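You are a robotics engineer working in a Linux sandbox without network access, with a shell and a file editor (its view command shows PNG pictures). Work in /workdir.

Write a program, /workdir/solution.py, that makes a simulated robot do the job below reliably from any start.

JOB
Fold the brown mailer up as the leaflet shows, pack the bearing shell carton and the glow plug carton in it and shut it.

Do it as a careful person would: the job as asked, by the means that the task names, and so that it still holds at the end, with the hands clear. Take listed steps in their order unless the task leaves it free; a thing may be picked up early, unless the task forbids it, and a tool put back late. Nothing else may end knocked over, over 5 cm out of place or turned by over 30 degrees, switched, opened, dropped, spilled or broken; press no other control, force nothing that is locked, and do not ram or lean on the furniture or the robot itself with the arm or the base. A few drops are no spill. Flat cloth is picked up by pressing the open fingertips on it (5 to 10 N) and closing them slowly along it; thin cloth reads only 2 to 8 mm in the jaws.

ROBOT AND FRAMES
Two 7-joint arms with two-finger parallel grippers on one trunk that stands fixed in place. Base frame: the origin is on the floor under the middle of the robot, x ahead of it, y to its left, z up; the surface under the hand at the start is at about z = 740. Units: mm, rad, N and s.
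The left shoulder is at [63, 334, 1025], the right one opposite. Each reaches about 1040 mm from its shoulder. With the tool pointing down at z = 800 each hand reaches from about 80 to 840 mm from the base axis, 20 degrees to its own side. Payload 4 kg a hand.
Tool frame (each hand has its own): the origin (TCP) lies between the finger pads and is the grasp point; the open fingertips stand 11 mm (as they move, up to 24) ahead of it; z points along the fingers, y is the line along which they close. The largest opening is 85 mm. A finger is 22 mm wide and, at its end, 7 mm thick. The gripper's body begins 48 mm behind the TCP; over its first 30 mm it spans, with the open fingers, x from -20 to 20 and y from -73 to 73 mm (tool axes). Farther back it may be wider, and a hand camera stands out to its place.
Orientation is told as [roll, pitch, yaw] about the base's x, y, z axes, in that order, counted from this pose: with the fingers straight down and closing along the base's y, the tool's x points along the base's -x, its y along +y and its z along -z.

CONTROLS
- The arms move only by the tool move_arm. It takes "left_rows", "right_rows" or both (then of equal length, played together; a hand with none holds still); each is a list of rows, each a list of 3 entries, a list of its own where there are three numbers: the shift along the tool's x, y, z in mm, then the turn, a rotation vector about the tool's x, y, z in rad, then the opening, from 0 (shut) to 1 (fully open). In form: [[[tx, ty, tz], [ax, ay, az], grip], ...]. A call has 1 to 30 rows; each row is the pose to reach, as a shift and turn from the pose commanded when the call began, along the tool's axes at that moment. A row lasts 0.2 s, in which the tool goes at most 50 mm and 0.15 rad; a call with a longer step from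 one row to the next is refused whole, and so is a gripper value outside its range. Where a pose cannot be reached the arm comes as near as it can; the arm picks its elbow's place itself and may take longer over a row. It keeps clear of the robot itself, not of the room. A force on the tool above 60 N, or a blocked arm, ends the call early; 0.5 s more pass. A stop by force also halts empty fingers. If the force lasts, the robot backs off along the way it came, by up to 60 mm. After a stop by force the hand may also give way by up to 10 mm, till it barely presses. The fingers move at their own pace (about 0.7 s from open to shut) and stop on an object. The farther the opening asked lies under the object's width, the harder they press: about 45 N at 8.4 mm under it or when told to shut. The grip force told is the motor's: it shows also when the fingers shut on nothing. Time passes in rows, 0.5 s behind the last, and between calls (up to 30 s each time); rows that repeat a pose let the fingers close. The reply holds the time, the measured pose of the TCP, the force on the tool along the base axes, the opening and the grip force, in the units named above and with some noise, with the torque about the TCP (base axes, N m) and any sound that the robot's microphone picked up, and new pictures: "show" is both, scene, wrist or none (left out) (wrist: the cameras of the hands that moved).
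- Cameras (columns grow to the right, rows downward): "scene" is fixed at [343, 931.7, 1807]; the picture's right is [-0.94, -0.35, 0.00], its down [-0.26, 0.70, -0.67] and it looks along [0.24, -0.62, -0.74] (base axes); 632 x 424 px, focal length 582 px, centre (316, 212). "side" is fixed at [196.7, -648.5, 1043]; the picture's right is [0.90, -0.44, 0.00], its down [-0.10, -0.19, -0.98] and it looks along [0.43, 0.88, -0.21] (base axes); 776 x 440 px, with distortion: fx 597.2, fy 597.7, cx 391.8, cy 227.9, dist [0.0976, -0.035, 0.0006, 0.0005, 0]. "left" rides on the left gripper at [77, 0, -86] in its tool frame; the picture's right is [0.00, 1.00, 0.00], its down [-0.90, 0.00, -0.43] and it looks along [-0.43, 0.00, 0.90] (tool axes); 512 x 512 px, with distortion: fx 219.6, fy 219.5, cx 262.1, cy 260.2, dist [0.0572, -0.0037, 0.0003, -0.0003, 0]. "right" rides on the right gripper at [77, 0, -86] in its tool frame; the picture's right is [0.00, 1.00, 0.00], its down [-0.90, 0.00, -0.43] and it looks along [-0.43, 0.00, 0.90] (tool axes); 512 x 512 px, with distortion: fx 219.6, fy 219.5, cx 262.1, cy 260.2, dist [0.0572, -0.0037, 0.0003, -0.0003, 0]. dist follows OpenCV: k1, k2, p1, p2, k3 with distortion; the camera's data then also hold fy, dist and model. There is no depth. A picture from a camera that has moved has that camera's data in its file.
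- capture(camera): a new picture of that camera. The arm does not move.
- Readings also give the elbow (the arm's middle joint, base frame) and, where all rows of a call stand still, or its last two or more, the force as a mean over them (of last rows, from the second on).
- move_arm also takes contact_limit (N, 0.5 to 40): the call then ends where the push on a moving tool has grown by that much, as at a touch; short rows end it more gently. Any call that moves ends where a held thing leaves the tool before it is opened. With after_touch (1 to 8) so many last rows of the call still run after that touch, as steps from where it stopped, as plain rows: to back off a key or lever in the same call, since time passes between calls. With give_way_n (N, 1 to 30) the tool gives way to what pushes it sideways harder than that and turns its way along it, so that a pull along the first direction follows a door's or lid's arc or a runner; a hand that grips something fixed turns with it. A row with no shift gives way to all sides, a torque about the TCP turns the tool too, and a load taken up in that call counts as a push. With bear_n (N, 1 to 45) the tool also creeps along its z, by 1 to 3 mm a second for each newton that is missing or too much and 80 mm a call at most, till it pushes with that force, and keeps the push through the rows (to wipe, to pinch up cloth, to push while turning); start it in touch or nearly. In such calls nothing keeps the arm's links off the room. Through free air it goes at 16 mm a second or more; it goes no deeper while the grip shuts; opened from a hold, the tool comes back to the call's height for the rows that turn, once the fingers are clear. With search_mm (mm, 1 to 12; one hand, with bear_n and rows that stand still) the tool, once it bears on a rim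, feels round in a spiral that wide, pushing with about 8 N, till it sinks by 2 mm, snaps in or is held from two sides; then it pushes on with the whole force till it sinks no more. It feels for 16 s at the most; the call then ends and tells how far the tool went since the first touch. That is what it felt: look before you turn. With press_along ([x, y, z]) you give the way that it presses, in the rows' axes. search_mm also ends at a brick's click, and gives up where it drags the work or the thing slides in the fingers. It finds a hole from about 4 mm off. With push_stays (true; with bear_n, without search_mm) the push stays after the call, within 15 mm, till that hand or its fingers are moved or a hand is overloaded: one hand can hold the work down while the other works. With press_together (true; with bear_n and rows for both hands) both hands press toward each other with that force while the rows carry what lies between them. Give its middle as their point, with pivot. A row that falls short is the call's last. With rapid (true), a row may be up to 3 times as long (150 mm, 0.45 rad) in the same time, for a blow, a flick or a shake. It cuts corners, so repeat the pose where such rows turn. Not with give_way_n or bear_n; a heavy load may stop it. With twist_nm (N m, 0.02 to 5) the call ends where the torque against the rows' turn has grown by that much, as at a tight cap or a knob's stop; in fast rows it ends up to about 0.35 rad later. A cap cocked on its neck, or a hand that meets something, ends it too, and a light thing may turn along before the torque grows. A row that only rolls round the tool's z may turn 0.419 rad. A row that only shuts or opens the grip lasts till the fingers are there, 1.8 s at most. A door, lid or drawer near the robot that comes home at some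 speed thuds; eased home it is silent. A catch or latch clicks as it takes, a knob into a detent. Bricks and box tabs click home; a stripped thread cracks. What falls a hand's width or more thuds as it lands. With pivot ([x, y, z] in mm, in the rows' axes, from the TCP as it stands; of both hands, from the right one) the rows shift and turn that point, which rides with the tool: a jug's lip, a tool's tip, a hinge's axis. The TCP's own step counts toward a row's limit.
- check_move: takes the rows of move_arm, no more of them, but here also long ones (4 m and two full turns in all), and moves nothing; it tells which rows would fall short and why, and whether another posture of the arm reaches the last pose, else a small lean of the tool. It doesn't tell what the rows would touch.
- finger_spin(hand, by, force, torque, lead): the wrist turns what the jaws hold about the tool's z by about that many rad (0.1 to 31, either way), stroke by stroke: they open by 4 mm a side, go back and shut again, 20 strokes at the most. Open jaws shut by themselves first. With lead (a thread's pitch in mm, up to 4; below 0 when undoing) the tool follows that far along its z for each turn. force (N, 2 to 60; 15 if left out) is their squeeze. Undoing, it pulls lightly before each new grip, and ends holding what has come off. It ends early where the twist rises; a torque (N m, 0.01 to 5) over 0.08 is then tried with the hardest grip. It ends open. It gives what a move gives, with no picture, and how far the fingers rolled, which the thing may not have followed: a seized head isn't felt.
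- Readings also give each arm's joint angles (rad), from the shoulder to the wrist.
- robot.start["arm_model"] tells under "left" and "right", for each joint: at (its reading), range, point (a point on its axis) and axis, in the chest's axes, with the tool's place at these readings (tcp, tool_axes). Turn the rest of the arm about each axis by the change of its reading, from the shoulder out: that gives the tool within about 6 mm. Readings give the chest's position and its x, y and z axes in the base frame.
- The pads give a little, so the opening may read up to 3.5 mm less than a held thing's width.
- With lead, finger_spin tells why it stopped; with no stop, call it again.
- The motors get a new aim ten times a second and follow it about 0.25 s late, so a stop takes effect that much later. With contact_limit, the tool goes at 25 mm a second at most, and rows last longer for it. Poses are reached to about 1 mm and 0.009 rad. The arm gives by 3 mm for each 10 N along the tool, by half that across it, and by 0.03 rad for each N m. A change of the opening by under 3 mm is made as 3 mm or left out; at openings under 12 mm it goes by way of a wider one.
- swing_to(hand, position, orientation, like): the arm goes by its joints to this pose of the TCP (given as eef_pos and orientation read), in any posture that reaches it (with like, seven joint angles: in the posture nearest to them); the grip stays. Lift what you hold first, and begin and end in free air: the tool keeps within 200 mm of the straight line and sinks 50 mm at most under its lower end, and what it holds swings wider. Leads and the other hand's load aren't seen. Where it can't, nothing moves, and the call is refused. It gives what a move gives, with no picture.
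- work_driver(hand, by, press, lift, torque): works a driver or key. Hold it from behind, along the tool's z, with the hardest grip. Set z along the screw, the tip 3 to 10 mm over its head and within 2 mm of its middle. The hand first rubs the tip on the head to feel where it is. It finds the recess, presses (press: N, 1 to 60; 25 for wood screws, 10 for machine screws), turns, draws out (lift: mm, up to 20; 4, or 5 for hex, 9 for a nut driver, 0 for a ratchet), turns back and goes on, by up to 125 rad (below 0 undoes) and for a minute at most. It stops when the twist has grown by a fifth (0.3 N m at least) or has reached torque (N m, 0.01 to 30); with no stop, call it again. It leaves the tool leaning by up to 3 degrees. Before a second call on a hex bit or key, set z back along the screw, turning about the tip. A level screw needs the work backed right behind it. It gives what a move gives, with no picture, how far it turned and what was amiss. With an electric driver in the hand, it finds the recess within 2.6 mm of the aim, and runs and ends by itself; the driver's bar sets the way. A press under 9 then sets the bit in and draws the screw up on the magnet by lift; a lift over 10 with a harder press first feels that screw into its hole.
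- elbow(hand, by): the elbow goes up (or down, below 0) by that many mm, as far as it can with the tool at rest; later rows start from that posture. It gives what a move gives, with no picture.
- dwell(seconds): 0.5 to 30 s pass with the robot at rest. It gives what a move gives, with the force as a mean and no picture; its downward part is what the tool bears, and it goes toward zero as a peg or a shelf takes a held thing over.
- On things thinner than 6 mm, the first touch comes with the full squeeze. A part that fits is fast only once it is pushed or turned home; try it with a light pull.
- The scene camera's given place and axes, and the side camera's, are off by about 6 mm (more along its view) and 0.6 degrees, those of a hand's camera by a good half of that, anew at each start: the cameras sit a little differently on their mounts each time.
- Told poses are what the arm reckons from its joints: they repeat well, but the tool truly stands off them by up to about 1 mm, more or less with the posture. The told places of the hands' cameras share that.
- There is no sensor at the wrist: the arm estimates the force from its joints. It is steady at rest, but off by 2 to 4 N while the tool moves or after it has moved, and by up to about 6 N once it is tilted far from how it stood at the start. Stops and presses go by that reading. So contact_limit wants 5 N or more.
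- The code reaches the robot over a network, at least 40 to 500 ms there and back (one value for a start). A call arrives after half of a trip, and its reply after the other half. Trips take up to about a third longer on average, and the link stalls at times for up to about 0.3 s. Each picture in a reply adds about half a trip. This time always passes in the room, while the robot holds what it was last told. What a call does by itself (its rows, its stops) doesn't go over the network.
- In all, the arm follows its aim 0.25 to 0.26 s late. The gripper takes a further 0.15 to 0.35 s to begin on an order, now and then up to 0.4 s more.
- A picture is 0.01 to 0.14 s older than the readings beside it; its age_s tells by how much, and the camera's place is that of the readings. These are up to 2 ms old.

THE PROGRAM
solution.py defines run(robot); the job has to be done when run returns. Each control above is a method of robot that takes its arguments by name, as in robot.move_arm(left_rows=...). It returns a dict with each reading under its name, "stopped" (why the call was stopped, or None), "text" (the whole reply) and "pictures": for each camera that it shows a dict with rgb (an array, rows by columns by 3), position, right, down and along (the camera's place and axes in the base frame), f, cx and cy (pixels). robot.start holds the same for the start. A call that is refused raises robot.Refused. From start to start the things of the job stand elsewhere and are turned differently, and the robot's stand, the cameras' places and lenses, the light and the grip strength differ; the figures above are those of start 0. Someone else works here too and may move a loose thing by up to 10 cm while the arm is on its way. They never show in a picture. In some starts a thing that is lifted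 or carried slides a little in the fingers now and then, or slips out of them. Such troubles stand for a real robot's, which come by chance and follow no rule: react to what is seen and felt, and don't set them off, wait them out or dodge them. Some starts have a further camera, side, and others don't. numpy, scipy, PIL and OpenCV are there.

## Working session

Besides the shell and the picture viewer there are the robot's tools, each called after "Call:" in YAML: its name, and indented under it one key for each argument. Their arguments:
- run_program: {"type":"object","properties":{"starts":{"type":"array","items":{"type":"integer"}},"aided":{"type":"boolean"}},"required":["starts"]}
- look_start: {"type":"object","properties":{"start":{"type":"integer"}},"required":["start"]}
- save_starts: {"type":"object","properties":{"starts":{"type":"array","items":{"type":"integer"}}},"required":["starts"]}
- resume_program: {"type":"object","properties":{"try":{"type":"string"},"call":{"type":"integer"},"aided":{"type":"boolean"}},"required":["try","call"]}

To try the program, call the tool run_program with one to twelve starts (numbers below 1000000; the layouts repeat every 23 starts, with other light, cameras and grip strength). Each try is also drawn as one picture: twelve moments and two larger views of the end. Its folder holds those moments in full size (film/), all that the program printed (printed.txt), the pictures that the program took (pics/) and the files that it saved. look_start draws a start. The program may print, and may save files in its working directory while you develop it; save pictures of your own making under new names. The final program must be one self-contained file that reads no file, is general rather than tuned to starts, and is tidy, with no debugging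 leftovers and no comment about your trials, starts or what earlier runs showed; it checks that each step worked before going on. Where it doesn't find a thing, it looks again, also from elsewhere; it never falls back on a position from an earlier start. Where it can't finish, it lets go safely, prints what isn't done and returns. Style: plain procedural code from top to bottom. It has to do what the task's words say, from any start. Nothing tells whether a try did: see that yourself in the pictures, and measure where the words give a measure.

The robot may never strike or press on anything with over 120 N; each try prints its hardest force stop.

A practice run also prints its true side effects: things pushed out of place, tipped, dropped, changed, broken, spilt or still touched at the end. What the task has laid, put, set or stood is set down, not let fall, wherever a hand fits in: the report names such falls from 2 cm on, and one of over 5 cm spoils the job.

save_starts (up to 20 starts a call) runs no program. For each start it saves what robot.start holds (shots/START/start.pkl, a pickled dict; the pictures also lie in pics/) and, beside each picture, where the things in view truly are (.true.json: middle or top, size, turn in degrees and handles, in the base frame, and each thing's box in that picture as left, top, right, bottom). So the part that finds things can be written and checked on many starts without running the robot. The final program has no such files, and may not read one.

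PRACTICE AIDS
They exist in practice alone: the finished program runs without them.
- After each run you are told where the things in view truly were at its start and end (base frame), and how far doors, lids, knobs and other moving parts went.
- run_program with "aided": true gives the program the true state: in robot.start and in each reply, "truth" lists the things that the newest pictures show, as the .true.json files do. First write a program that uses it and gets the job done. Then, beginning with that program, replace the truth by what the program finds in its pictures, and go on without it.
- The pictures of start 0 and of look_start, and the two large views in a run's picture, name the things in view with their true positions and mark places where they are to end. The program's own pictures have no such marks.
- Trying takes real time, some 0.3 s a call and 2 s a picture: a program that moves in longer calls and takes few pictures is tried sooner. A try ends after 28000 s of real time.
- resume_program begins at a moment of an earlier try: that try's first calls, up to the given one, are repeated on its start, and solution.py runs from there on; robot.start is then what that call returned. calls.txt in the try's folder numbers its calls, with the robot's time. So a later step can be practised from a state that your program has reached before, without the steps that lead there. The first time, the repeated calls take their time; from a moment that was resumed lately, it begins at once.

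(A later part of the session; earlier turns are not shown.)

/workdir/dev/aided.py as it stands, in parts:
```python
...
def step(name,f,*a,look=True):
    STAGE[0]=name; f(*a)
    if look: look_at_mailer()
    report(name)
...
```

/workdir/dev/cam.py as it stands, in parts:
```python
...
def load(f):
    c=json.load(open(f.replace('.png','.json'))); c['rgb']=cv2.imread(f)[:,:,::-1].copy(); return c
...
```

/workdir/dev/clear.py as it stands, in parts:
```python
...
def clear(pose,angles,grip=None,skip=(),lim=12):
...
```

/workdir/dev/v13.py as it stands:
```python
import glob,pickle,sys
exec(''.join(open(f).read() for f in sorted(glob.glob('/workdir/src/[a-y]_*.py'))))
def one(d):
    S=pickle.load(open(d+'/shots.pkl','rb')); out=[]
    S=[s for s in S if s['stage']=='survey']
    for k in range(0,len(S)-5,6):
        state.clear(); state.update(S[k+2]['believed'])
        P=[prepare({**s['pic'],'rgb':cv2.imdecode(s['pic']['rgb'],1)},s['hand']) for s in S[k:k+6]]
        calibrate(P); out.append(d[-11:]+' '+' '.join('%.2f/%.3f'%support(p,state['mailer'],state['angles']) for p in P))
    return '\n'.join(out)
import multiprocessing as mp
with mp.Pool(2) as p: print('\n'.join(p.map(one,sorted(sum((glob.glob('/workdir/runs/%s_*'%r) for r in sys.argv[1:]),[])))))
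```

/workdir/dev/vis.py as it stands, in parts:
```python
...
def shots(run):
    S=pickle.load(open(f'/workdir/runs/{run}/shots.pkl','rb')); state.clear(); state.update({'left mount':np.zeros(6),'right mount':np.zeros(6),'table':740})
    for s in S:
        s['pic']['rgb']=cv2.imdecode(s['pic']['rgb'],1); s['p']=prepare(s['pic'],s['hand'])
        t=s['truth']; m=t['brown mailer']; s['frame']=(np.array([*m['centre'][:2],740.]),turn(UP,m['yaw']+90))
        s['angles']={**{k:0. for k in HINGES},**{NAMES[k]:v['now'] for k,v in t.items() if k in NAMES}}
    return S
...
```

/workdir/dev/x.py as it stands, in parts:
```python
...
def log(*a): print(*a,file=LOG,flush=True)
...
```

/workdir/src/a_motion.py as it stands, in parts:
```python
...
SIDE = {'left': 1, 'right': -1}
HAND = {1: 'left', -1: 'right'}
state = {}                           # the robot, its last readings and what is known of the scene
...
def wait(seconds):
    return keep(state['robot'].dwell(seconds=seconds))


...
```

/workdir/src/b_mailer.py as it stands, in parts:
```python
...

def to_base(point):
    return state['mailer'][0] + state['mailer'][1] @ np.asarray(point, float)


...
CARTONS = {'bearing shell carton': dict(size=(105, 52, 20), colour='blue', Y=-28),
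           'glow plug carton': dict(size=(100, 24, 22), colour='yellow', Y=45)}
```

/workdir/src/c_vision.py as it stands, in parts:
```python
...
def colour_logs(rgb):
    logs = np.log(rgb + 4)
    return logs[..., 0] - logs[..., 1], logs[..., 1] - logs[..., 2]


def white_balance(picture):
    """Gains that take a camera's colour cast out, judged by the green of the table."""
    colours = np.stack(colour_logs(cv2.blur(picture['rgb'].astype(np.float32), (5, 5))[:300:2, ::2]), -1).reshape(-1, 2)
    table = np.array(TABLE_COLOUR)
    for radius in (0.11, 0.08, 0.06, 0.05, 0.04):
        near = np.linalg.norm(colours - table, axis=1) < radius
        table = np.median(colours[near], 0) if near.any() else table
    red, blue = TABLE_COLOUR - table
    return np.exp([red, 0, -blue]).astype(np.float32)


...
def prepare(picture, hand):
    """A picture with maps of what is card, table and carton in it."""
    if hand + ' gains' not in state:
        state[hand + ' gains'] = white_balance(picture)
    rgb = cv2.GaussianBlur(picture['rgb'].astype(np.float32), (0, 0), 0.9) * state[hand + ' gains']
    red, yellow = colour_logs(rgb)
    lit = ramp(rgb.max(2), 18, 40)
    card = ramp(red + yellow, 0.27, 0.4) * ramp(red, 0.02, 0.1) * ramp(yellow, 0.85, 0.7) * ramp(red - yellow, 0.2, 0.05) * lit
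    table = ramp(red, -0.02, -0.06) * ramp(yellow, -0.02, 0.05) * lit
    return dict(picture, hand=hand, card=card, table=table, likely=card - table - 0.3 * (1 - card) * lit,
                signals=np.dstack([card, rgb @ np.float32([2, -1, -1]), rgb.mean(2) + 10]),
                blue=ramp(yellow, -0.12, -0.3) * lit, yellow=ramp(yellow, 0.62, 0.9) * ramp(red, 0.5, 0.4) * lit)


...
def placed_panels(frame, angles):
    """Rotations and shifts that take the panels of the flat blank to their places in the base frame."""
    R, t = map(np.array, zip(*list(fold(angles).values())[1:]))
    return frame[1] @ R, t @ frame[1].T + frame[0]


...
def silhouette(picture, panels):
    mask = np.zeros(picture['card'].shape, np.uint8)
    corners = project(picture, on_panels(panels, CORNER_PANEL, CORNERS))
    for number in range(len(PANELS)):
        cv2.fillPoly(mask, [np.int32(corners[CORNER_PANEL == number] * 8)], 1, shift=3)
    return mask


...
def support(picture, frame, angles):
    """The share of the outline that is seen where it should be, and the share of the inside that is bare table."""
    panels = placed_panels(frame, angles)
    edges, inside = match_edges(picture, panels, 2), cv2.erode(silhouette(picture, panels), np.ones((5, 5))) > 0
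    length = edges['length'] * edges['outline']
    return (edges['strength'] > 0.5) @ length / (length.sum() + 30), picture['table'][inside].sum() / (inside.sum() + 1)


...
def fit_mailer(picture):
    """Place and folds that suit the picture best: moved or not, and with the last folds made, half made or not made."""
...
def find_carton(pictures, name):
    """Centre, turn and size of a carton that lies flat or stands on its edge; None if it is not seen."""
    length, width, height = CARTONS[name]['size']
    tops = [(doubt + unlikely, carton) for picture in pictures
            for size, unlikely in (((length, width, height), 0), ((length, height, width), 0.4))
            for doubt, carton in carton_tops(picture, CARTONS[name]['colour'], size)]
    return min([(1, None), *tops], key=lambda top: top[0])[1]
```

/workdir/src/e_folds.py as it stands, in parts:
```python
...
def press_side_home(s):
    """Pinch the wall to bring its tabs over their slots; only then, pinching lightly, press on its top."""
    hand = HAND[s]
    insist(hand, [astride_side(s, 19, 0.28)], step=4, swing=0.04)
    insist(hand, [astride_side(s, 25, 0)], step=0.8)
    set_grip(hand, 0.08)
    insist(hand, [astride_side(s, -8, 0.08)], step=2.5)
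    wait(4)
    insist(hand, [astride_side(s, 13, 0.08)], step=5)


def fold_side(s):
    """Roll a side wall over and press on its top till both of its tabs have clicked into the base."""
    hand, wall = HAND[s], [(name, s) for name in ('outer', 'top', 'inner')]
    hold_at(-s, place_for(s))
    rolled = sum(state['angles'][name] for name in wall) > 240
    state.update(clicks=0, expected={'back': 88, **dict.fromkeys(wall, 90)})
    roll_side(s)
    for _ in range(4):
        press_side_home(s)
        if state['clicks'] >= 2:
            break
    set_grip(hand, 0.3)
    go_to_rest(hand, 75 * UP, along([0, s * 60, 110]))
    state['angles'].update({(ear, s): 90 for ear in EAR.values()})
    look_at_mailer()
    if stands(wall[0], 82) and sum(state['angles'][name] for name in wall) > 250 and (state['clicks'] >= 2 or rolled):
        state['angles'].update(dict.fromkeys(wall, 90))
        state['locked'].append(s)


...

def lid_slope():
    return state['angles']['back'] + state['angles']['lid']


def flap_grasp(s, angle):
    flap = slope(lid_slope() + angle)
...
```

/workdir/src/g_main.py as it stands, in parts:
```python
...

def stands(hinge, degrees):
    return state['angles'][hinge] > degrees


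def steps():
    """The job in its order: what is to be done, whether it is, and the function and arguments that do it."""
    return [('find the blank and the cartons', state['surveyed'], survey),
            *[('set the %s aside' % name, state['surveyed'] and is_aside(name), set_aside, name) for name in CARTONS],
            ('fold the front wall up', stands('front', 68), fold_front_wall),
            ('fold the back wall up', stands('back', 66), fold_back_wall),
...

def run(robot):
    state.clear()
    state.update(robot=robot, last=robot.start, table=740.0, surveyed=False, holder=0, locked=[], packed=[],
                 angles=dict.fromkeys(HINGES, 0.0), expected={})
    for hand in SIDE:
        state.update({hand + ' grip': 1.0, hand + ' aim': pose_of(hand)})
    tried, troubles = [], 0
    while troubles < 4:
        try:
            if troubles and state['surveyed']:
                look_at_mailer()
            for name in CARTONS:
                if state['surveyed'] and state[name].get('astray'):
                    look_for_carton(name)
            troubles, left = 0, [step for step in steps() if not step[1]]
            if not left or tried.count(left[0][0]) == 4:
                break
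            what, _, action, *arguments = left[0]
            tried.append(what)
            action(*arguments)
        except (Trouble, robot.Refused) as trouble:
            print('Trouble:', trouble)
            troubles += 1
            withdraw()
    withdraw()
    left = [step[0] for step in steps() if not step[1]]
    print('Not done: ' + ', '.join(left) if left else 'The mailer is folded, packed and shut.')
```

View /tmp/v.png

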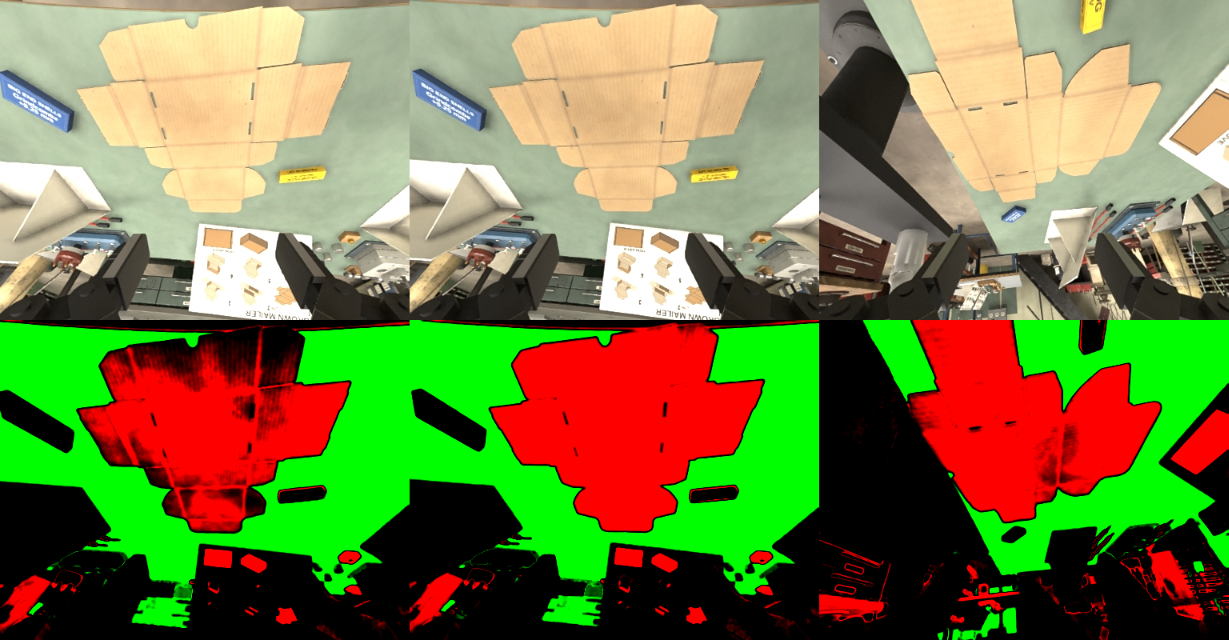

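```bash
cd /workdir; cat > dev/v15.py <<'E'
import glob,pickle,sys
exec(''.join(open(f).read() for f in sorted(glob.glob('/workdir/src/[a-y]_*.py'))))
C=[];W=[]
for d in sorted(glob.glob('runs/048_*')+glob.glob('runs/057_*')):
    S=pickle.load(open(d+'/shots.pkl','rb')); S0=[s for s in S if s['stage']=='survey']
    B=[s for s in S if s['stage']!='survey'][0]['believed']; state.clear(); state.update(B); g=[]
    for s in S0:
        p=prepare({**s['pic'],'rgb':cv2.imdecode(s['pic']['rgb'],1)},s['hand'])
        m=cv2.erode(silhouette(p,placed_panels(state['mailer'],state['angles'])),np.ones((9,9)))>0; m[330:]=0
        rgb=cv2.GaussianBlur(p['rgb'].astype(np.float32),(0,0),.9)*state[s['hand']+' gains']; r,y=colour_logs(rgb)
        C.append(np.c_[rgb[m],r[m],y[m],p['card'][m]][::7]); g.append(int(np.median(rgb[m][:,1])))
    print(d[-11:],g,end='; ')
C=np.vstack(C); print()
for lo in range(40,256,12):
    c=C[(C[:,1]>=lo)&(C[:,1]<lo+12)]
    if len(c)>30: print(lo,len(c),'R%.0f'%np.median(c[:,0]),'red',np.percentile(c[:,3],[2,50,98]).round(2),'yel',np.percentile(c[:,4],[2,50,98]).round(2),'sum',np.percentile(c[:,3]+c[:,4],[2,50]).round(2),'card %.2f'%c[:,5].mean())
E
python dev/v15.py
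```

```text
/048_start1 [130, 134, 143, 126, 135, 129]; 048_start14 [124, 118, 125, 127, 129, 125]; 048_start18 [128, 131, 138, 137, 125, 137]; /048_start2 [139, 131, 161, 147, 149, 121]; /048_start4 [122, 128, 148, 135, 135, 116]; /048_start5 [126, 134, 159, 132, 131, 134]; /048_start6 [130, 133, 130, 128, 126, 129]; /048_start7 [122, 130, 136, 127, 132, 134]; 057_start10 [143, 134, 140, 148, 130, 148]; 057_start11 [126, 125, 136, 147, 140, 138]; 057_start15 [187, 113, 217, 224, 123, 115, 201, 118, 215, 199, 113, 119]; 057_start16 [115, 134, 146, 126, 138, 130]; 057_start17 [137, 127, 162, 136, 139, 140]; 057_start19 [125, 130, 137, 138, 144, 131]; 057_start21 [127, 138, 136, 123, 143, 136]; 057_start22 [139, 134, 137, 141, 148, 148]; /057_start8 [137, 126, 136, 117, 137, 124]; /057_start9 [134, 141, 133, 131, 154, 139]; 
40 175 R50 red [-0.01  0.04  0.19] yel [0.06 0.14 0.34] sum [0.08 0.15] card 0.41
52 158 R63 red [-0.01  0.04  0.19] yel [0.05 0.13 0.31] sum [0.07 0.15] card 0.33
64 397 R76 red [0.01 0.03 0.18] yel [0.05 0.07 0.31] sum [0.07 0.09] card 0.22
76 576 R89 red [0.01 0.07 0.18] yel [0.05 0.23 0.31] sum [0.07 0.3 ] card 0.37
88 1502 R112 red [0.03 0.15 0.21] yel [0.06 0.28 0.32] sum [0.09 0.43] card 0.74
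100 16328 R133 red [0.11 0.19 0.21] yel [0.24 0.3  0.33] sum [0.35 0.5 ] card 0.98
112 89375 R145 red [0.17 0.19 0.2 ] yel [0.28 0.31 0.33] sum [0.45 0.49] card 1.00
124 196185 R157 red [0.17 0.18 0.2 ] yel [0.28 0.31 0.33] sum [0.45 0.49] card 1.00
136 161409 R169 red [0.16 0.18 0.19] yel [0.28 0.3  0.32] sum [0.45 0.48] card 1.00
148 54139 R182 red [0.16 0.18 0.19] yel [0.28 0.3  0.32] sum [0.45 0.48] card 1.00
160 13910 R196 red [0.16 0.17 0.19] yel [0.28 0.3  0.32] sum [0.45 0.47] card 1.00
172 2154 R217 red [0.16 0.19 0.2 ] yel [0.26 0.29 0.31] sum [0.42 0.48] card 0.99
184 3517 R230 red [0.16 0.18 0.19] yel [0.27 0.29 0.31] sum [0.43 0.47] card 1.00
196 7934 R242 red [0.16 0.18 0.19] yel [0.27 0.3  0.31] sum [0.44 0.47] card 1.00
208 10331 R250 red [0.13 0.15 0.17] yel [0.28 0.3  0.31] sum [0.41 0.44] card 1.00
220 6353 R250 red [0.08 0.11 0.12] yel [0.28 0.29 0.31] sum [0.37 0.4 ] card 0.90
232 1350 R250 red [0.03 0.05 0.07] yel [0.28 0.29 0.3 ] sum [0.31 0.35] card 0.25
244 224 R250 red [-0.02  0.01  0.02] yel [0.27 0.29 0.3 ] sum [0.25 0.3 ] card 0.00
```

Call:
save_starts:
  starts: [100,101,102,103,104,105,106,107,108,109,110,111,112,113,114,115,116,117,118,119]

```text
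shots/100: start.pkl, pics/000_scene.true.json, pics/000_right.true.json, pics/000_left.true.json, pics/000_side.true.json
shots/101: start.pkl, pics/000_scene.true.json, pics/000_right.true.json, pics/000_left.true.json, pics/000_side.true.json
shots/102: start.pkl, pics/000_scene.true.json, pics/000_right.true.json, pics/000_left.true.json, pics/000_side.true.json
shots/103: start.pkl, pics/000_scene.true.json, pics/000_right.true.json, pics/000_left.true.json, pics/000_side.true.json
shots/104: start.pkl, pics/000_scene.true.json, pics/000_right.true.json, pics/000_left.true.json, pics/000_side.true.json
shots/105: start.pkl, pics/000_scene.true.json, pics/000_right.true.json, pics/000_left.true.json, pics/000_side.true.json
shots/106: start.pkl, pics/000_scene.true.json, pics/000_right.true.json, pics/000_left.true.json, pics/000_side.true.json
shots/107: start.pkl, pics/000_scene.true.json, pics/000_right.true.json, pics/000_left.true.json, pics/000_side.true.json
shots/108: start.pkl, pics/000_scene.true.json, pics/000_right.true.json, pics/000_left.true.json, pics/000_side.true.json
shots/109: start.pkl, pics/000_scene.true.json, pics/000_right.true.json, pics/000_left.true.json, pics/000_side.true.json
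shots/110: start.pkl, pics/000_scene.true.json, pics/000_right.true.json, pics/000_left.true.json, pics/000_side.true.json
shots/111: start.pkl, pics/000_scene.true.json, pics/000_right.true.json, pics/000_left.true.json, pics/000_side.true.json
shots/112: start.pkl, pics/000_scene.true.json, pics/000_right.true.json, pics/000_left.true.json, pics/000_side.true.json
shots/113: start.pkl, pics/000_scene.true.json, pics/000_right.true.json, pics/000_left.true.json, pics/000_side.true.json
shots/114: start.pkl, pics/000_scene.true.json, pics/000_right.true.json, pics/000_left.true.json, pics/000_side.true.json
shots/115: start.pkl, pics/000_scene.true.json, pics/000_right.true.json, pics/000_left.true.json, pics/000_side.true.json
shots/116: start.pkl, pics/000_scene.true.json, pics/000_right.true.json, pics/000_left.true.json, pics/000_side.true.json
shots/117: start.pkl, pics/000_scene.true.json, pics/000_right.true.json, pics/000_left.true.json, pics/000_side.true.json
shots/118: start.pkl, pics/000_scene.true.json, pics/000_right.true.json, pics/000_left.true.json, pics/000_side.true.json
shots/119: start.pkl, pics/000_scene.true.json, pics/000_right.true.json, pics/000_left.true.json, pics/000_side.true.json
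```

Call:
save_starts:
  starts: [120,121,122,123,124,125,126,127,128,129,130,131,132,133,134,135,136,137,138,139]

```text
shots/120: start.pkl, pics/000_scene.true.json, pics/000_right.true.json, pics/000_left.true.json, pics/000_side.true.json
shots/121: start.pkl, pics/000_scene.true.json, pics/000_right.true.json, pics/000_left.true.json, pics/000_side.true.json
shots/122: start.pkl, pics/000_scene.true.json, pics/000_right.true.json, pics/000_left.true.json, pics/000_side.true.json
shots/123: start.pkl, pics/000_scene.true.json, pics/000_right.true.json, pics/000_left.true.json, pics/000_side.true.json
shots/124: start.pkl, pics/000_scene.true.json, pics/000_right.true.json, pics/000_left.true.json, pics/000_side.true.json
shots/125: start.pkl, pics/000_scene.true.json, pics/000_right.true.json, pics/000_left.true.json, pics/000_side.true.json
shots/126: start.pkl, pics/000_scene.true.json, pics/000_right.true.json, pics/000_left.true.json, pics/000_side.true.json
shots/127: start.pkl, pics/000_scene.true.json, pics/000_right.true.json, pics/000_left.true.json, pics/000_side.true.json
shots/128: start.pkl, pics/000_scene.true.json, pics/000_right.true.json, pics/000_left.true.json, pics/000_side.true.json
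shots/129: start.pkl, pics/000_scene.true.json, pics/000_right.true.json, pics/000_left.true.json, pics/000_side.true.json
shots/130: start.pkl, pics/000_scene.true.json, pics/000_right.true.json, pics/000_left.true.json, pics/000_side.true.json
shots/131: start.pkl, pics/000_scene.true.json, pics/000_right.true.json, pics/000_left.true.json, pics/000_side.true.json
shots/132: start.pkl, pics/000_scene.true.json, pics/000_right.true.json, pics/000_left.true.json, pics/000_side.true.json
shots/133: start.pkl, pics/000_scene.true.json, pics/000_right.true.json, pics/000_left.true.json, pics/000_side.true.json
shots/134: start.pkl, pics/000_scene.true.json, pics/000_right.true.json, pics/000_left.true.json, pics/000_side.true.json
shots/135: start.pkl, pics/000_scene.true.json, pics/000_right.true.json, pics/000_left.true.json, pics/000_side.true.json
shots/136: start.pkl, pics/000_scene.true.json, pics/000_right.true.json, pics/000_left.true.json, pics/000_side.true.json
shots/137: start.pkl, pics/000_scene.true.json, pics/000_right.true.json, pics/000_left.true.json, pics/000_side.true.json
shots/138: start.pkl, pics/000_scene.true.json, pics/000_right.true.json, pics/000_left.true.json, pics/000_side.true.json
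shots/139: start.pkl, pics/000_scene.true.json, pics/000_right.true.json, pics/000_left.true.json, pics/000_side.true.json
```

Call:
save_starts:
  starts: [140,141,142,143,144,145,146,147,148,149,150,151,152,153,154,155,156,157,158,159]

```text
shots/140: start.pkl, pics/000_scene.true.json, pics/000_right.true.json, pics/000_left.true.json, pics/000_side.true.json
shots/141: start.pkl, pics/000_scene.true.json, pics/000_right.true.json, pics/000_left.true.json, pics/000_side.true.json
shots/142: start.pkl, pics/000_scene.true.json, pics/000_right.true.json, pics/000_left.true.json, pics/000_side.true.json
shots/143: start.pkl, pics/000_scene.true.json, pics/000_right.true.json, pics/000_left.true.json, pics/000_side.true.json
shots/144: start.pkl, pics/000_scene.true.json, pics/000_right.true.json, pics/000_left.true.json, pics/000_side.true.json
shots/145: start.pkl, pics/000_scene.true.json, pics/000_right.true.json, pics/000_left.true.json, pics/000_side.true.json
shots/146: start.pkl, pics/000_scene.true.json, pics/000_right.true.json, pics/000_left.true.json, pics/000_side.true.json
shots/147: start.pkl, pics/000_scene.true.json, pics/000_right.true.json, pics/000_left.true.json, pics/000_side.true.json
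shots/148: start.pkl, pics/000_scene.true.json, pics/000_right.true.json, pics/000_left.true.json, pics/000_side.true.json
shots/149: start.pkl, pics/000_scene.true.json, pics/000_right.true.json, pics/000_left.true.json, pics/000_side.true.json
shots/150: start.pkl, pics/000_scene.true.json, pics/000_right.true.json, pics/000_left.true.json, pics/000_side.true.json
shots/151: start.pkl, pics/000_scene.true.json, pics/000_right.true.json, pics/000_left.true.json, pics/000_side.true.json
shots/152: start.pkl, pics/000_scene.true.json, pics/000_right.true.json, pics/000_left.true.json, pics/000_side.true.json
shots/153: start.pkl, pics/000_scene.true.json, pics/000_right.true.json, pics/000_left.true.json, pics/000_side.true.json
shots/154: start.pkl, pics/000_scene.true.json, pics/000_right.true.json, pics/000_left.true.json, pics/000_side.true.json
shots/155: start.pkl, pics/000_scene.true.json, pics/000_right.true.json, pics/000_left.true.json, pics/000_side.true.json
shots/156: start.pkl, pics/000_scene.true.json, pics/000_right.true.json, pics/000_left.true.json, pics/000_side.true.json
shots/157: start.pkl, pics/000_scene.true.json, pics/000_right.true.json, pics/000_left.true.json, pics/000_side.true.json
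shots/158: start.pkl, pics/000_scene.true.json, pics/000_right.true.json, pics/000_left.true.json, pics/000_side.true.json
shots/159: start.pkl, pics/000_scene.true.json, pics/000_right.true.json, pics/000_left.true.json, pics/000_side.true.json
```

```bash
cd /workdir; cat > dev/v16.py <<'E'
import glob,pickle,sys,os
exec(''.join(open(f).read() for f in sorted(glob.glob('/workdir/src/[a-y]_*.py'))))
R=[]
for n in sorted(int(x) for x in os.listdir('shots')):
    st=pickle.load(open(f'shots/{n}/start.pkl','rb'))
    for h in SIDE:
        state.clear(); pic=st['pictures'][h]; p=prepare(pic,h); g=pic['rgb'].astype(np.float32).mean(2)
        t=cv2.erode(np.uint8(p['table']>.9),np.ones((9,9)))>0; t[330:]=0
        hp=g-cv2.GaussianBlur(g,(0,0),1.5)
        sharp=np.percentile(np.abs(cv2.Laplacian(cv2.GaussianBlur(g,(0,0),.7),cv2.CV_32F)),99.5)/g.mean()
        R.append((n,h[0],g.mean(),np.median(pic['rgb'][t][:,1]) if t.any() else 0,(pic['rgb'].max(2)>252).mean(),*np.log(state[h+' gains'][[0,2]]),1.48*np.median(np.abs(hp[t])) if t.any() else 0,sharp,t.mean()))
print(len(R))
for k,name in enumerate('mean tableG clipped gainR gainB noise sharp tableshare'.split(),2):
    o=sorted(R,key=lambda r:r[k]); f=lambda rs:' '.join(f'{r[0]}{r[1]}:{r[k]:.2f}' if abs(r[k])<9 else f'{r[0]}{r[1]}:{r[k]:.0f}' for r in rs)
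    print(name,'|',f(o[:7]),'| med %.2f |'%o[len(o)//2][k],f(o[-7:]))
E
python dev/v16.py
```

```text
166
mean | 154l:40 112r:63 136l:65 4r:67 134r:67 158l:68 101r:68 | med 82.14 | 110r:95 120r:98 117l:98 2l:98 107l:98 1l:102 15l:127
tableG | 154l:47 158l:85 144l:87 134r:92 103l:93 120l:93 152r:93 | med 113.00 | 117l:130 120r:133 133r:133 110r:134 2l:135 107l:142 15l:172
clipped | 0l:0.00 0r:0.00 1r:0.00 2r:0.00 3l:0.00 3r:0.00 4l:0.00 | med 0.00 | 110r:0.00 2l:0.00 117l:0.00 107r:0.01 107l:0.01 21r:0.01 15l:0.08
gainR | 0r:-0.09 149l:-0.09 140r:-0.08 149r:-0.08 3l:-0.07 119r:-0.07 111r:-0.06 | med 0.00 | 134l:0.05 143l:0.05 5l:0.06 112l:0.07 156l:0.07 159l:0.07 132r:0.07
gainB | 0r:-0.08 149l:-0.06 112l:-0.04 129r:-0.04 103r:-0.04 103l:-0.03 158l:-0.03 | med 0.01 | 114r:0.06 104r:0.06 119l:0.06 3l:0.06 140r:0.07 150r:0.07 7l:0.07
noise | 115l:0.53 139l:0.54 144r:0.55 8l:0.55 106l:0.56 144l:0.56 9r:0.57 | med 1.18 | 107l:2.03 4l:2.06 158l:2.07 156l:2.11 148l:2.11 147l:2.12 12r:2.12
sharp | 118r:0.19 144l:0.20 20l:0.20 13l:0.21 16r:0.21 115l:0.22 124l:0.22 | med 0.35 | 149r:0.52 4r:0.53 110l:0.54 145r:0.55 121r:0.55 111r:0.55 154r:0.57
tableshare | 115r:0.09 126r:0.11 156r:0.11 156l:0.11 103r:0.12 136l:0.12 133l:0.13 | med 0.21 | 145l:0.34 114r:0.34 144l:0.36 127r:0.36 120l:0.37 149l:0.42 0r:0.45
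```

```bash
cd /workdir; python - <<'P'
s=open('src/c_vision.py').read()
s=s.replace('''def white_balance(picture):
    """Gains that take a camera's colour cast out, judged by the green of the table."""
    colours = np.stack(colour_logs(cv2.blur(picture['rgb'].astype(np.float32), (5, 5))[:300:2, ::2]), -1).reshape(-1, 2)
''','''def well_exposed(picture):
    """The colours of a picture, brightened if it is dark, and with the red of glaring card restored."""
    red, green, blue = np.moveaxis(picture['rgb'].astype(np.float32), 2, 0)
    red = np.where(red > 250, np.maximum(red, green * np.minimum(1.2, green / (blue + 1))), red)
    return np.dstack([red, green, blue]) * np.float32(max(1, 70 / green.mean()))


def white_balance(rgb):
    """Gains that take a camera's colour cast out, judged by the green of the table."""
    colours = np.stack(colour_logs(cv2.blur(rgb, (5, 5))[:300:2, ::2]), -1).reshape(-1, 2)
''')
s=s.replace('''    if hand + ' gains' not in state:
        state[hand + ' gains'] = white_balance(picture)
    rgb = cv2.GaussianBlur(picture['rgb'].astype(np.float32), (0, 0), 0.9) * state[hand + ' gains']
''','''    rgb = well_exposed(picture)
    if hand + ' gains' not in state:
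        state[hand + ' gains'] = white_balance(rgb)
    rgb = cv2.GaussianBlur(rgb, (0, 0), 0.9) * state[hand + ' gains']
''')
open('src/c_vision.py','w').write(s)
P
cat > dev/v17.py <<'E'
# refit all saved shots of a run, with the exposure scaled: v17.py run scale hand
import glob,pickle,sys
exec(''.join(open(f).read() for f in sorted(glob.glob('/workdir/%s/[a-y]_*.py'%(sys.argv[4] if len(sys.argv)>4 else 'src')))))
NAMES={'front wall':'front','back wall':'back','lid':'lid','tuck flap':'flap'}
for _s,_n in HAND.items(): NAMES.update({f'{_n} {a}':(b,_s) for a,b in (('front ear',)*2,('back ear',)*2,('outer wall','outer'),('wall top','top'),('inner wall','inner'),('lid wing','wing'))})
S=pickle.load(open(f'runs/{sys.argv[1]}/shots.pkl','rb')); K=float(sys.argv[2])
def one(k):
    s=S[k]; state.clear(); state.update(s['believed']); rgb=cv2.imdecode(s['pic']['rgb'],1)
    if K!=1: rgb=np.uint8(np.clip(rgb*K+np.random.randn(*rgb.shape)*1.5,0,255))
    p=prepare({**s['pic'],'rgb':rgb},s['hand'])
    if s['kind'] in('pick_up','carry'):
        n=[n for n in CARTONS if s['stage'].split()[-1]==n[:4]][0]; c=find_carton([p],n); t=s['truth'][n]
        return f"c{np.linalg.norm(c['centre']-t['centre'][:2]):.0f}" if c else 'cNONE'
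    f,a=fit_mailer(p); m=s['truth']['brown mailer']; sup=support(p,f,a)
    e=np.abs((f[0][:2]-m['centre'][:2])).max(); bad=[f"{n}{a[NAMES[n]]-t['now']:.0f}" for n,t in s['truth'].items() if n in NAMES and t['fresh'] and NAMES[n] in state['expected'] and abs(a[NAMES[n]]-t['now'])>9]
    return f"{'k' if s['kind']=='check_place' else ''}{e:.0f}/{sup[0]*100:.0f}"+(f'/b{sup[1]:.2f}' if sup[1]>.01 else '')+''.join(bad)
import multiprocessing as mp
with mp.Pool(2) as p: print(sys.argv[1:],' '.join(p.map(one,[k for k,s in enumerate(S) if s['stage']!='survey' and s['hand'][0] in sys.argv[3]])))
E
time (python dev/v17.py 057_start15 1 l dev/old/src_057; python dev/v17.py 057_start15 1 l; python dev/v17.py 057_start15 1.2 l; python dev/v17.py 057_start8 1 lr;  python dev/v17.py 057_start8 .38 lr;  python dev/v17.py 057_start8 1.9 lr); python dev/v13.py 057 | grep -E "t15|t8"
```

```text
['057_start15', '1', 'l', 'dev/old/src_057'] c4 c4 0/77 1/78 0/80 1/81 1/88 1/90 k2/57 1/88 2/87 1/85 c5 k1/63 c2 k3/69 0/83 0/81 1/77 1/80 1/94
['057_start15', '1', 'l'] c4 c4 0/82 1/78 0/81 1/81 1/88 1/91 k2/60 1/88 2/87 1/85 c5 k1/63 c2 k3/71 0/83 0/81 1/76 1/79 1/94
['057_start15', '1.2', 'l'] c5 c5 0/82 1/79 0/80 1/80 2/87 1/86 k2/55 1/87 2/87 1/86 c6 k1/63 c2 k3/67 0/83 0/80 1/76 1/79 1/94
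['057_start8', '1', 'lr'] c5 c4 c5 c5 k3/62 1/86 k2/79 2/82 1/78 1/80 1/81 1/87 1/89 k3/63 1/75 1/78 2/80 2/87 3/85 2/94 k3/80 2/84 2/84 1/80 2/93 c4 k6/64/b0.01 c2 c6 k4/64 c1 k4/75 2/84 2/81 1/89 k3/70 1/81 1/80 1/76 2/86 k2/66 1/77 2/94
['057_start8', '.38', 'lr'] c5 c4 c5 c5 k3/62 1/86 k2/79 1/81 1/78 1/81 1/82 1/88 1/89 k3/61 1/74 1/78 2/80 3/87 3/85 2/94 k3/80 2/84 3/85 1/82 3/93 c4 k6/64/b0.02 c2 c6 k4/64/b0.01 c1 k4/76 2/79 2/81 1/90 k3/70 1/84 1/77 1/77 2/85 k2/68 1/79 2/94
['057_start8', '1.9', 'lr'] c5 c4 c5 c5 k3/63 1/86 k2/79 1/83 1/78 1/80 1/81 1/87 1/90 k3/61 1/76 1/80 3/80 2/87 3/87 2/94 k3/80 2/85 2/85 1/84 2/93 c5 k6/64/b0.02 c3 c6 k4/64 c1 k4/77 2/86 2/83 2/92 k3/74/b0.01 1/84 1/83 1/79 2/87 k2/69/b0.02 1/78 2/94
057_start15 0.97/0.000 0.86/0.000 0.97/0.000 0.97/0.000 0.93/0.000 0.97/0.000
057_start15 0.97/0.000 0.86/0.000 0.97/0.000 0.97/0.000 0.94/0.000 0.96/0.000
/057_start8 0.94/0.000 0.85/0.000 0.97/0.000 0.97/0.000 0.96/0.000 0.97/0.000
real	3m59.590s
user	6m52.853s
sys	0m4.472s
```

```bash
cd /workdir; python - <<'P'
import re,glob
for f in sorted(glob.glob('runs/057_*/log.txt')):
    t=open(f).read(); out=[]
    for s in ('-1','1'):
        b=re.search(r'BEGIN fold_side %s \d+\n(.*?)STEP fold_side([^\n]*)'%s,t,re.S); h='r' if s=='-1' else 'l'; B=b[1].split('\n#')
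        for i,blk in enumerate(B):
            if "seconds': 4" in blk:
                for k in (i-3,i-1,i):
                    x=re.search(h+r' tip \[(.*?), (.*?), (.*?)\] F \[(.*?), (.*?), (.*?)\] gap (\S+)',B[k]); v=list(map(float,x.groups()))
                    out.append(f"g{v[6]:.0f}" if k==i-3 else f"z{v[2]:.0f} F{v[4]:.0f},{v[5]:.0f}"+'*'*('click' in B[k]))
        out.append(re.search(r't[LR]=\d+',b[2])[0]+' |')
    print(f[9:-8],' '.join(out))
P
```

```text
start10 g9 z14 F-4,36 z11 F-3,34* tR=90 | g9 z11 F6,35* z11 F6,34 tL=93 |
start11 g9 z14 F-9,37 z12 F-6,34* tR=87 | g9 z12 F8,37* z11 F8,36 tL=93 |
start15 g9 z15 F-11,40 z12 F-9,35* tR=88 | g10 z12 F2,42* z11 F2,42 tL=93 |
start16 g9 z14 F-9,44 z12 F-6,39* tR=86 | g10 z13 F8,42* z12 F8,42 tL=93 |
start17 g10 z15 F-4,40 z12 F-3,37* tR=84 | g10 z12 F4,37* z11 F5,38 tL=93 |
start19 g10 z14 F-11,45 z12 F-10,41* tR=86 | g10 z12 F4,43* z12 F4,42 tL=93 |
start21 g9 z14 F-8,41 z12 F-9,35* tR=89 | g10 z12 F3,41* z11 F3,39 tL=93 |
start22 g9 z14 F-8,43 z12 F-7,40* tR=87 | g10 z11 F6,41* z10 F6,39 tL=93 |
start8 g9 z14 F-7,40 z12 F-7,36* tR=88 | g10 z13 F3,42* z12 F3,42 tL=93 |
start9 g9 z15 F-9,43 z13 F-8,39* tR=86 | g10 z12 F4,40* z12 F4,42 tL=93 |
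```

```bash
cd /workdir; python - <<'P'
s=open('src/e_folds.py').read()
s=s.replace("step=2.5)\n    wait(4)\n","step=2.5)\n    wait(7)\n")
s=s.replace('''def lid_slope():
    return state['angles']['back'] + state['angles']['lid']


''','')
s=s.replace('''    rolled = sum(state['angles'][name] for name in wall) > 240
''','''    stayed_rolled = sum(state['angles'][name] for name in wall) > 240
''').replace('''    if stands(wall[0], 82) and sum(state['angles'][name] for name in wall) > 250 and (state['clicks'] >= 2 or rolled):
''','''    is_rolled = stands(wall[0], 82) and sum(state['angles'][name] for name in wall) > 250
    if is_rolled and (state['clicks'] >= 2 or stayed_rolled):
''')
open('src/e_folds.py','w').write(s)
s=open('src/g_main.py').read()
s=s.replace('''def stands(hinge, degrees):
    return state['angles'][hinge] > degrees


''','')
s=s.replace('''def run(robot):
''','''def run(robot):
    """Keep doing the first step that the last look shows to be undone, each at most four times."""
''')
open('src/g_main.py','w').write(s)
s=open('src/b_mailer.py').read()
s=s.replace('''def to_base(point):''','''def stands(hinge, degrees):
    return state['angles'][hinge] > degrees


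def lid_slope():
    return state['angles']['back'] + state['angles']['lid']


def to_base(point):''')
open('src/b_mailer.py','w').write(s)
s=open('src/a_motion.py').read()
s='''"""Fold the brown mailer, pack the bearing shell carton and the glow plug carton in it and shut it.

The mailer is a hinged model of its blank, fitted to the hand cameras' pictures after every step. One hand holds
it while the other folds. Folded card springs back, so each crease is bent past its place and held there a while.

Lengths are in mm and angles in degrees, joint angles in rad. A pose is (position, tool axes) or (position, tool
axes, grip). A side s is 1 on the left and -1 on the right.
"""
'''+s
open('src/a_motion.py','w').write(s)
P
cat > fin <<'E'
#!/bin/bash
cd /workdir; cat src/[a-y]_*.py > solution.py && python -m py_compile solution.py && echo final ok
E
chmod +x fin; ./fin; wc solution.py; awk 'length>125' solution.py | wc -l; python -m pyflakes solution.py 2>&1 | head; python - <<'P'
import ast,re
src=open('/workdir/solution.py').read(); t=ast.parse(src)
names=[n.name for n in t.body if isinstance(n,ast.FunctionDef)]+[x.id for n in t.body if isinstance(n,ast.Assign) for tg in n.targets for x in ast.walk(tg) if isinstance(x,ast.Name)]
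print('unused',[n for n in names if len(re.findall(r'\b%s\b'%n,src))<2], 'dups',{n for n in names if names.count(n)>1})
print(re.findall(r'open\(|truth|pickle|trial|start \d|debug',src))
P
python dev/o6.py 0 2 3 13 2>&1 | cut -c1-200
```

```text
final ok
 1452  8486 66358 solution.py
4
python3.13: No module named pyflakes
unused ['run'] dups set()
[]
0 e410  | 
2 e310  | L[587,484,939]k_wall=44 F[726,208,873]k_wall=51
3 e410  | R[605,-296,826]_asidebe=63
13 e360  | R[681,-206,926]k_wall=-34 R[641,-235,1006]t_wall=14
```

```bash
cd /workdir && ./fin && wc -l solution.py && python -m py_compile solution.py && ls runs | tail -20
```

```text
final ok
1452 solution.py
048_start6
048_start7
049_start6
050_start6
051_start6
052_start6
053_start6
054_start14
055_start5
056_start5
057_start10
057_start11
057_start15
057_start16
057_start17
057_start19
057_start21
057_start22
057_start8
057_start9
```

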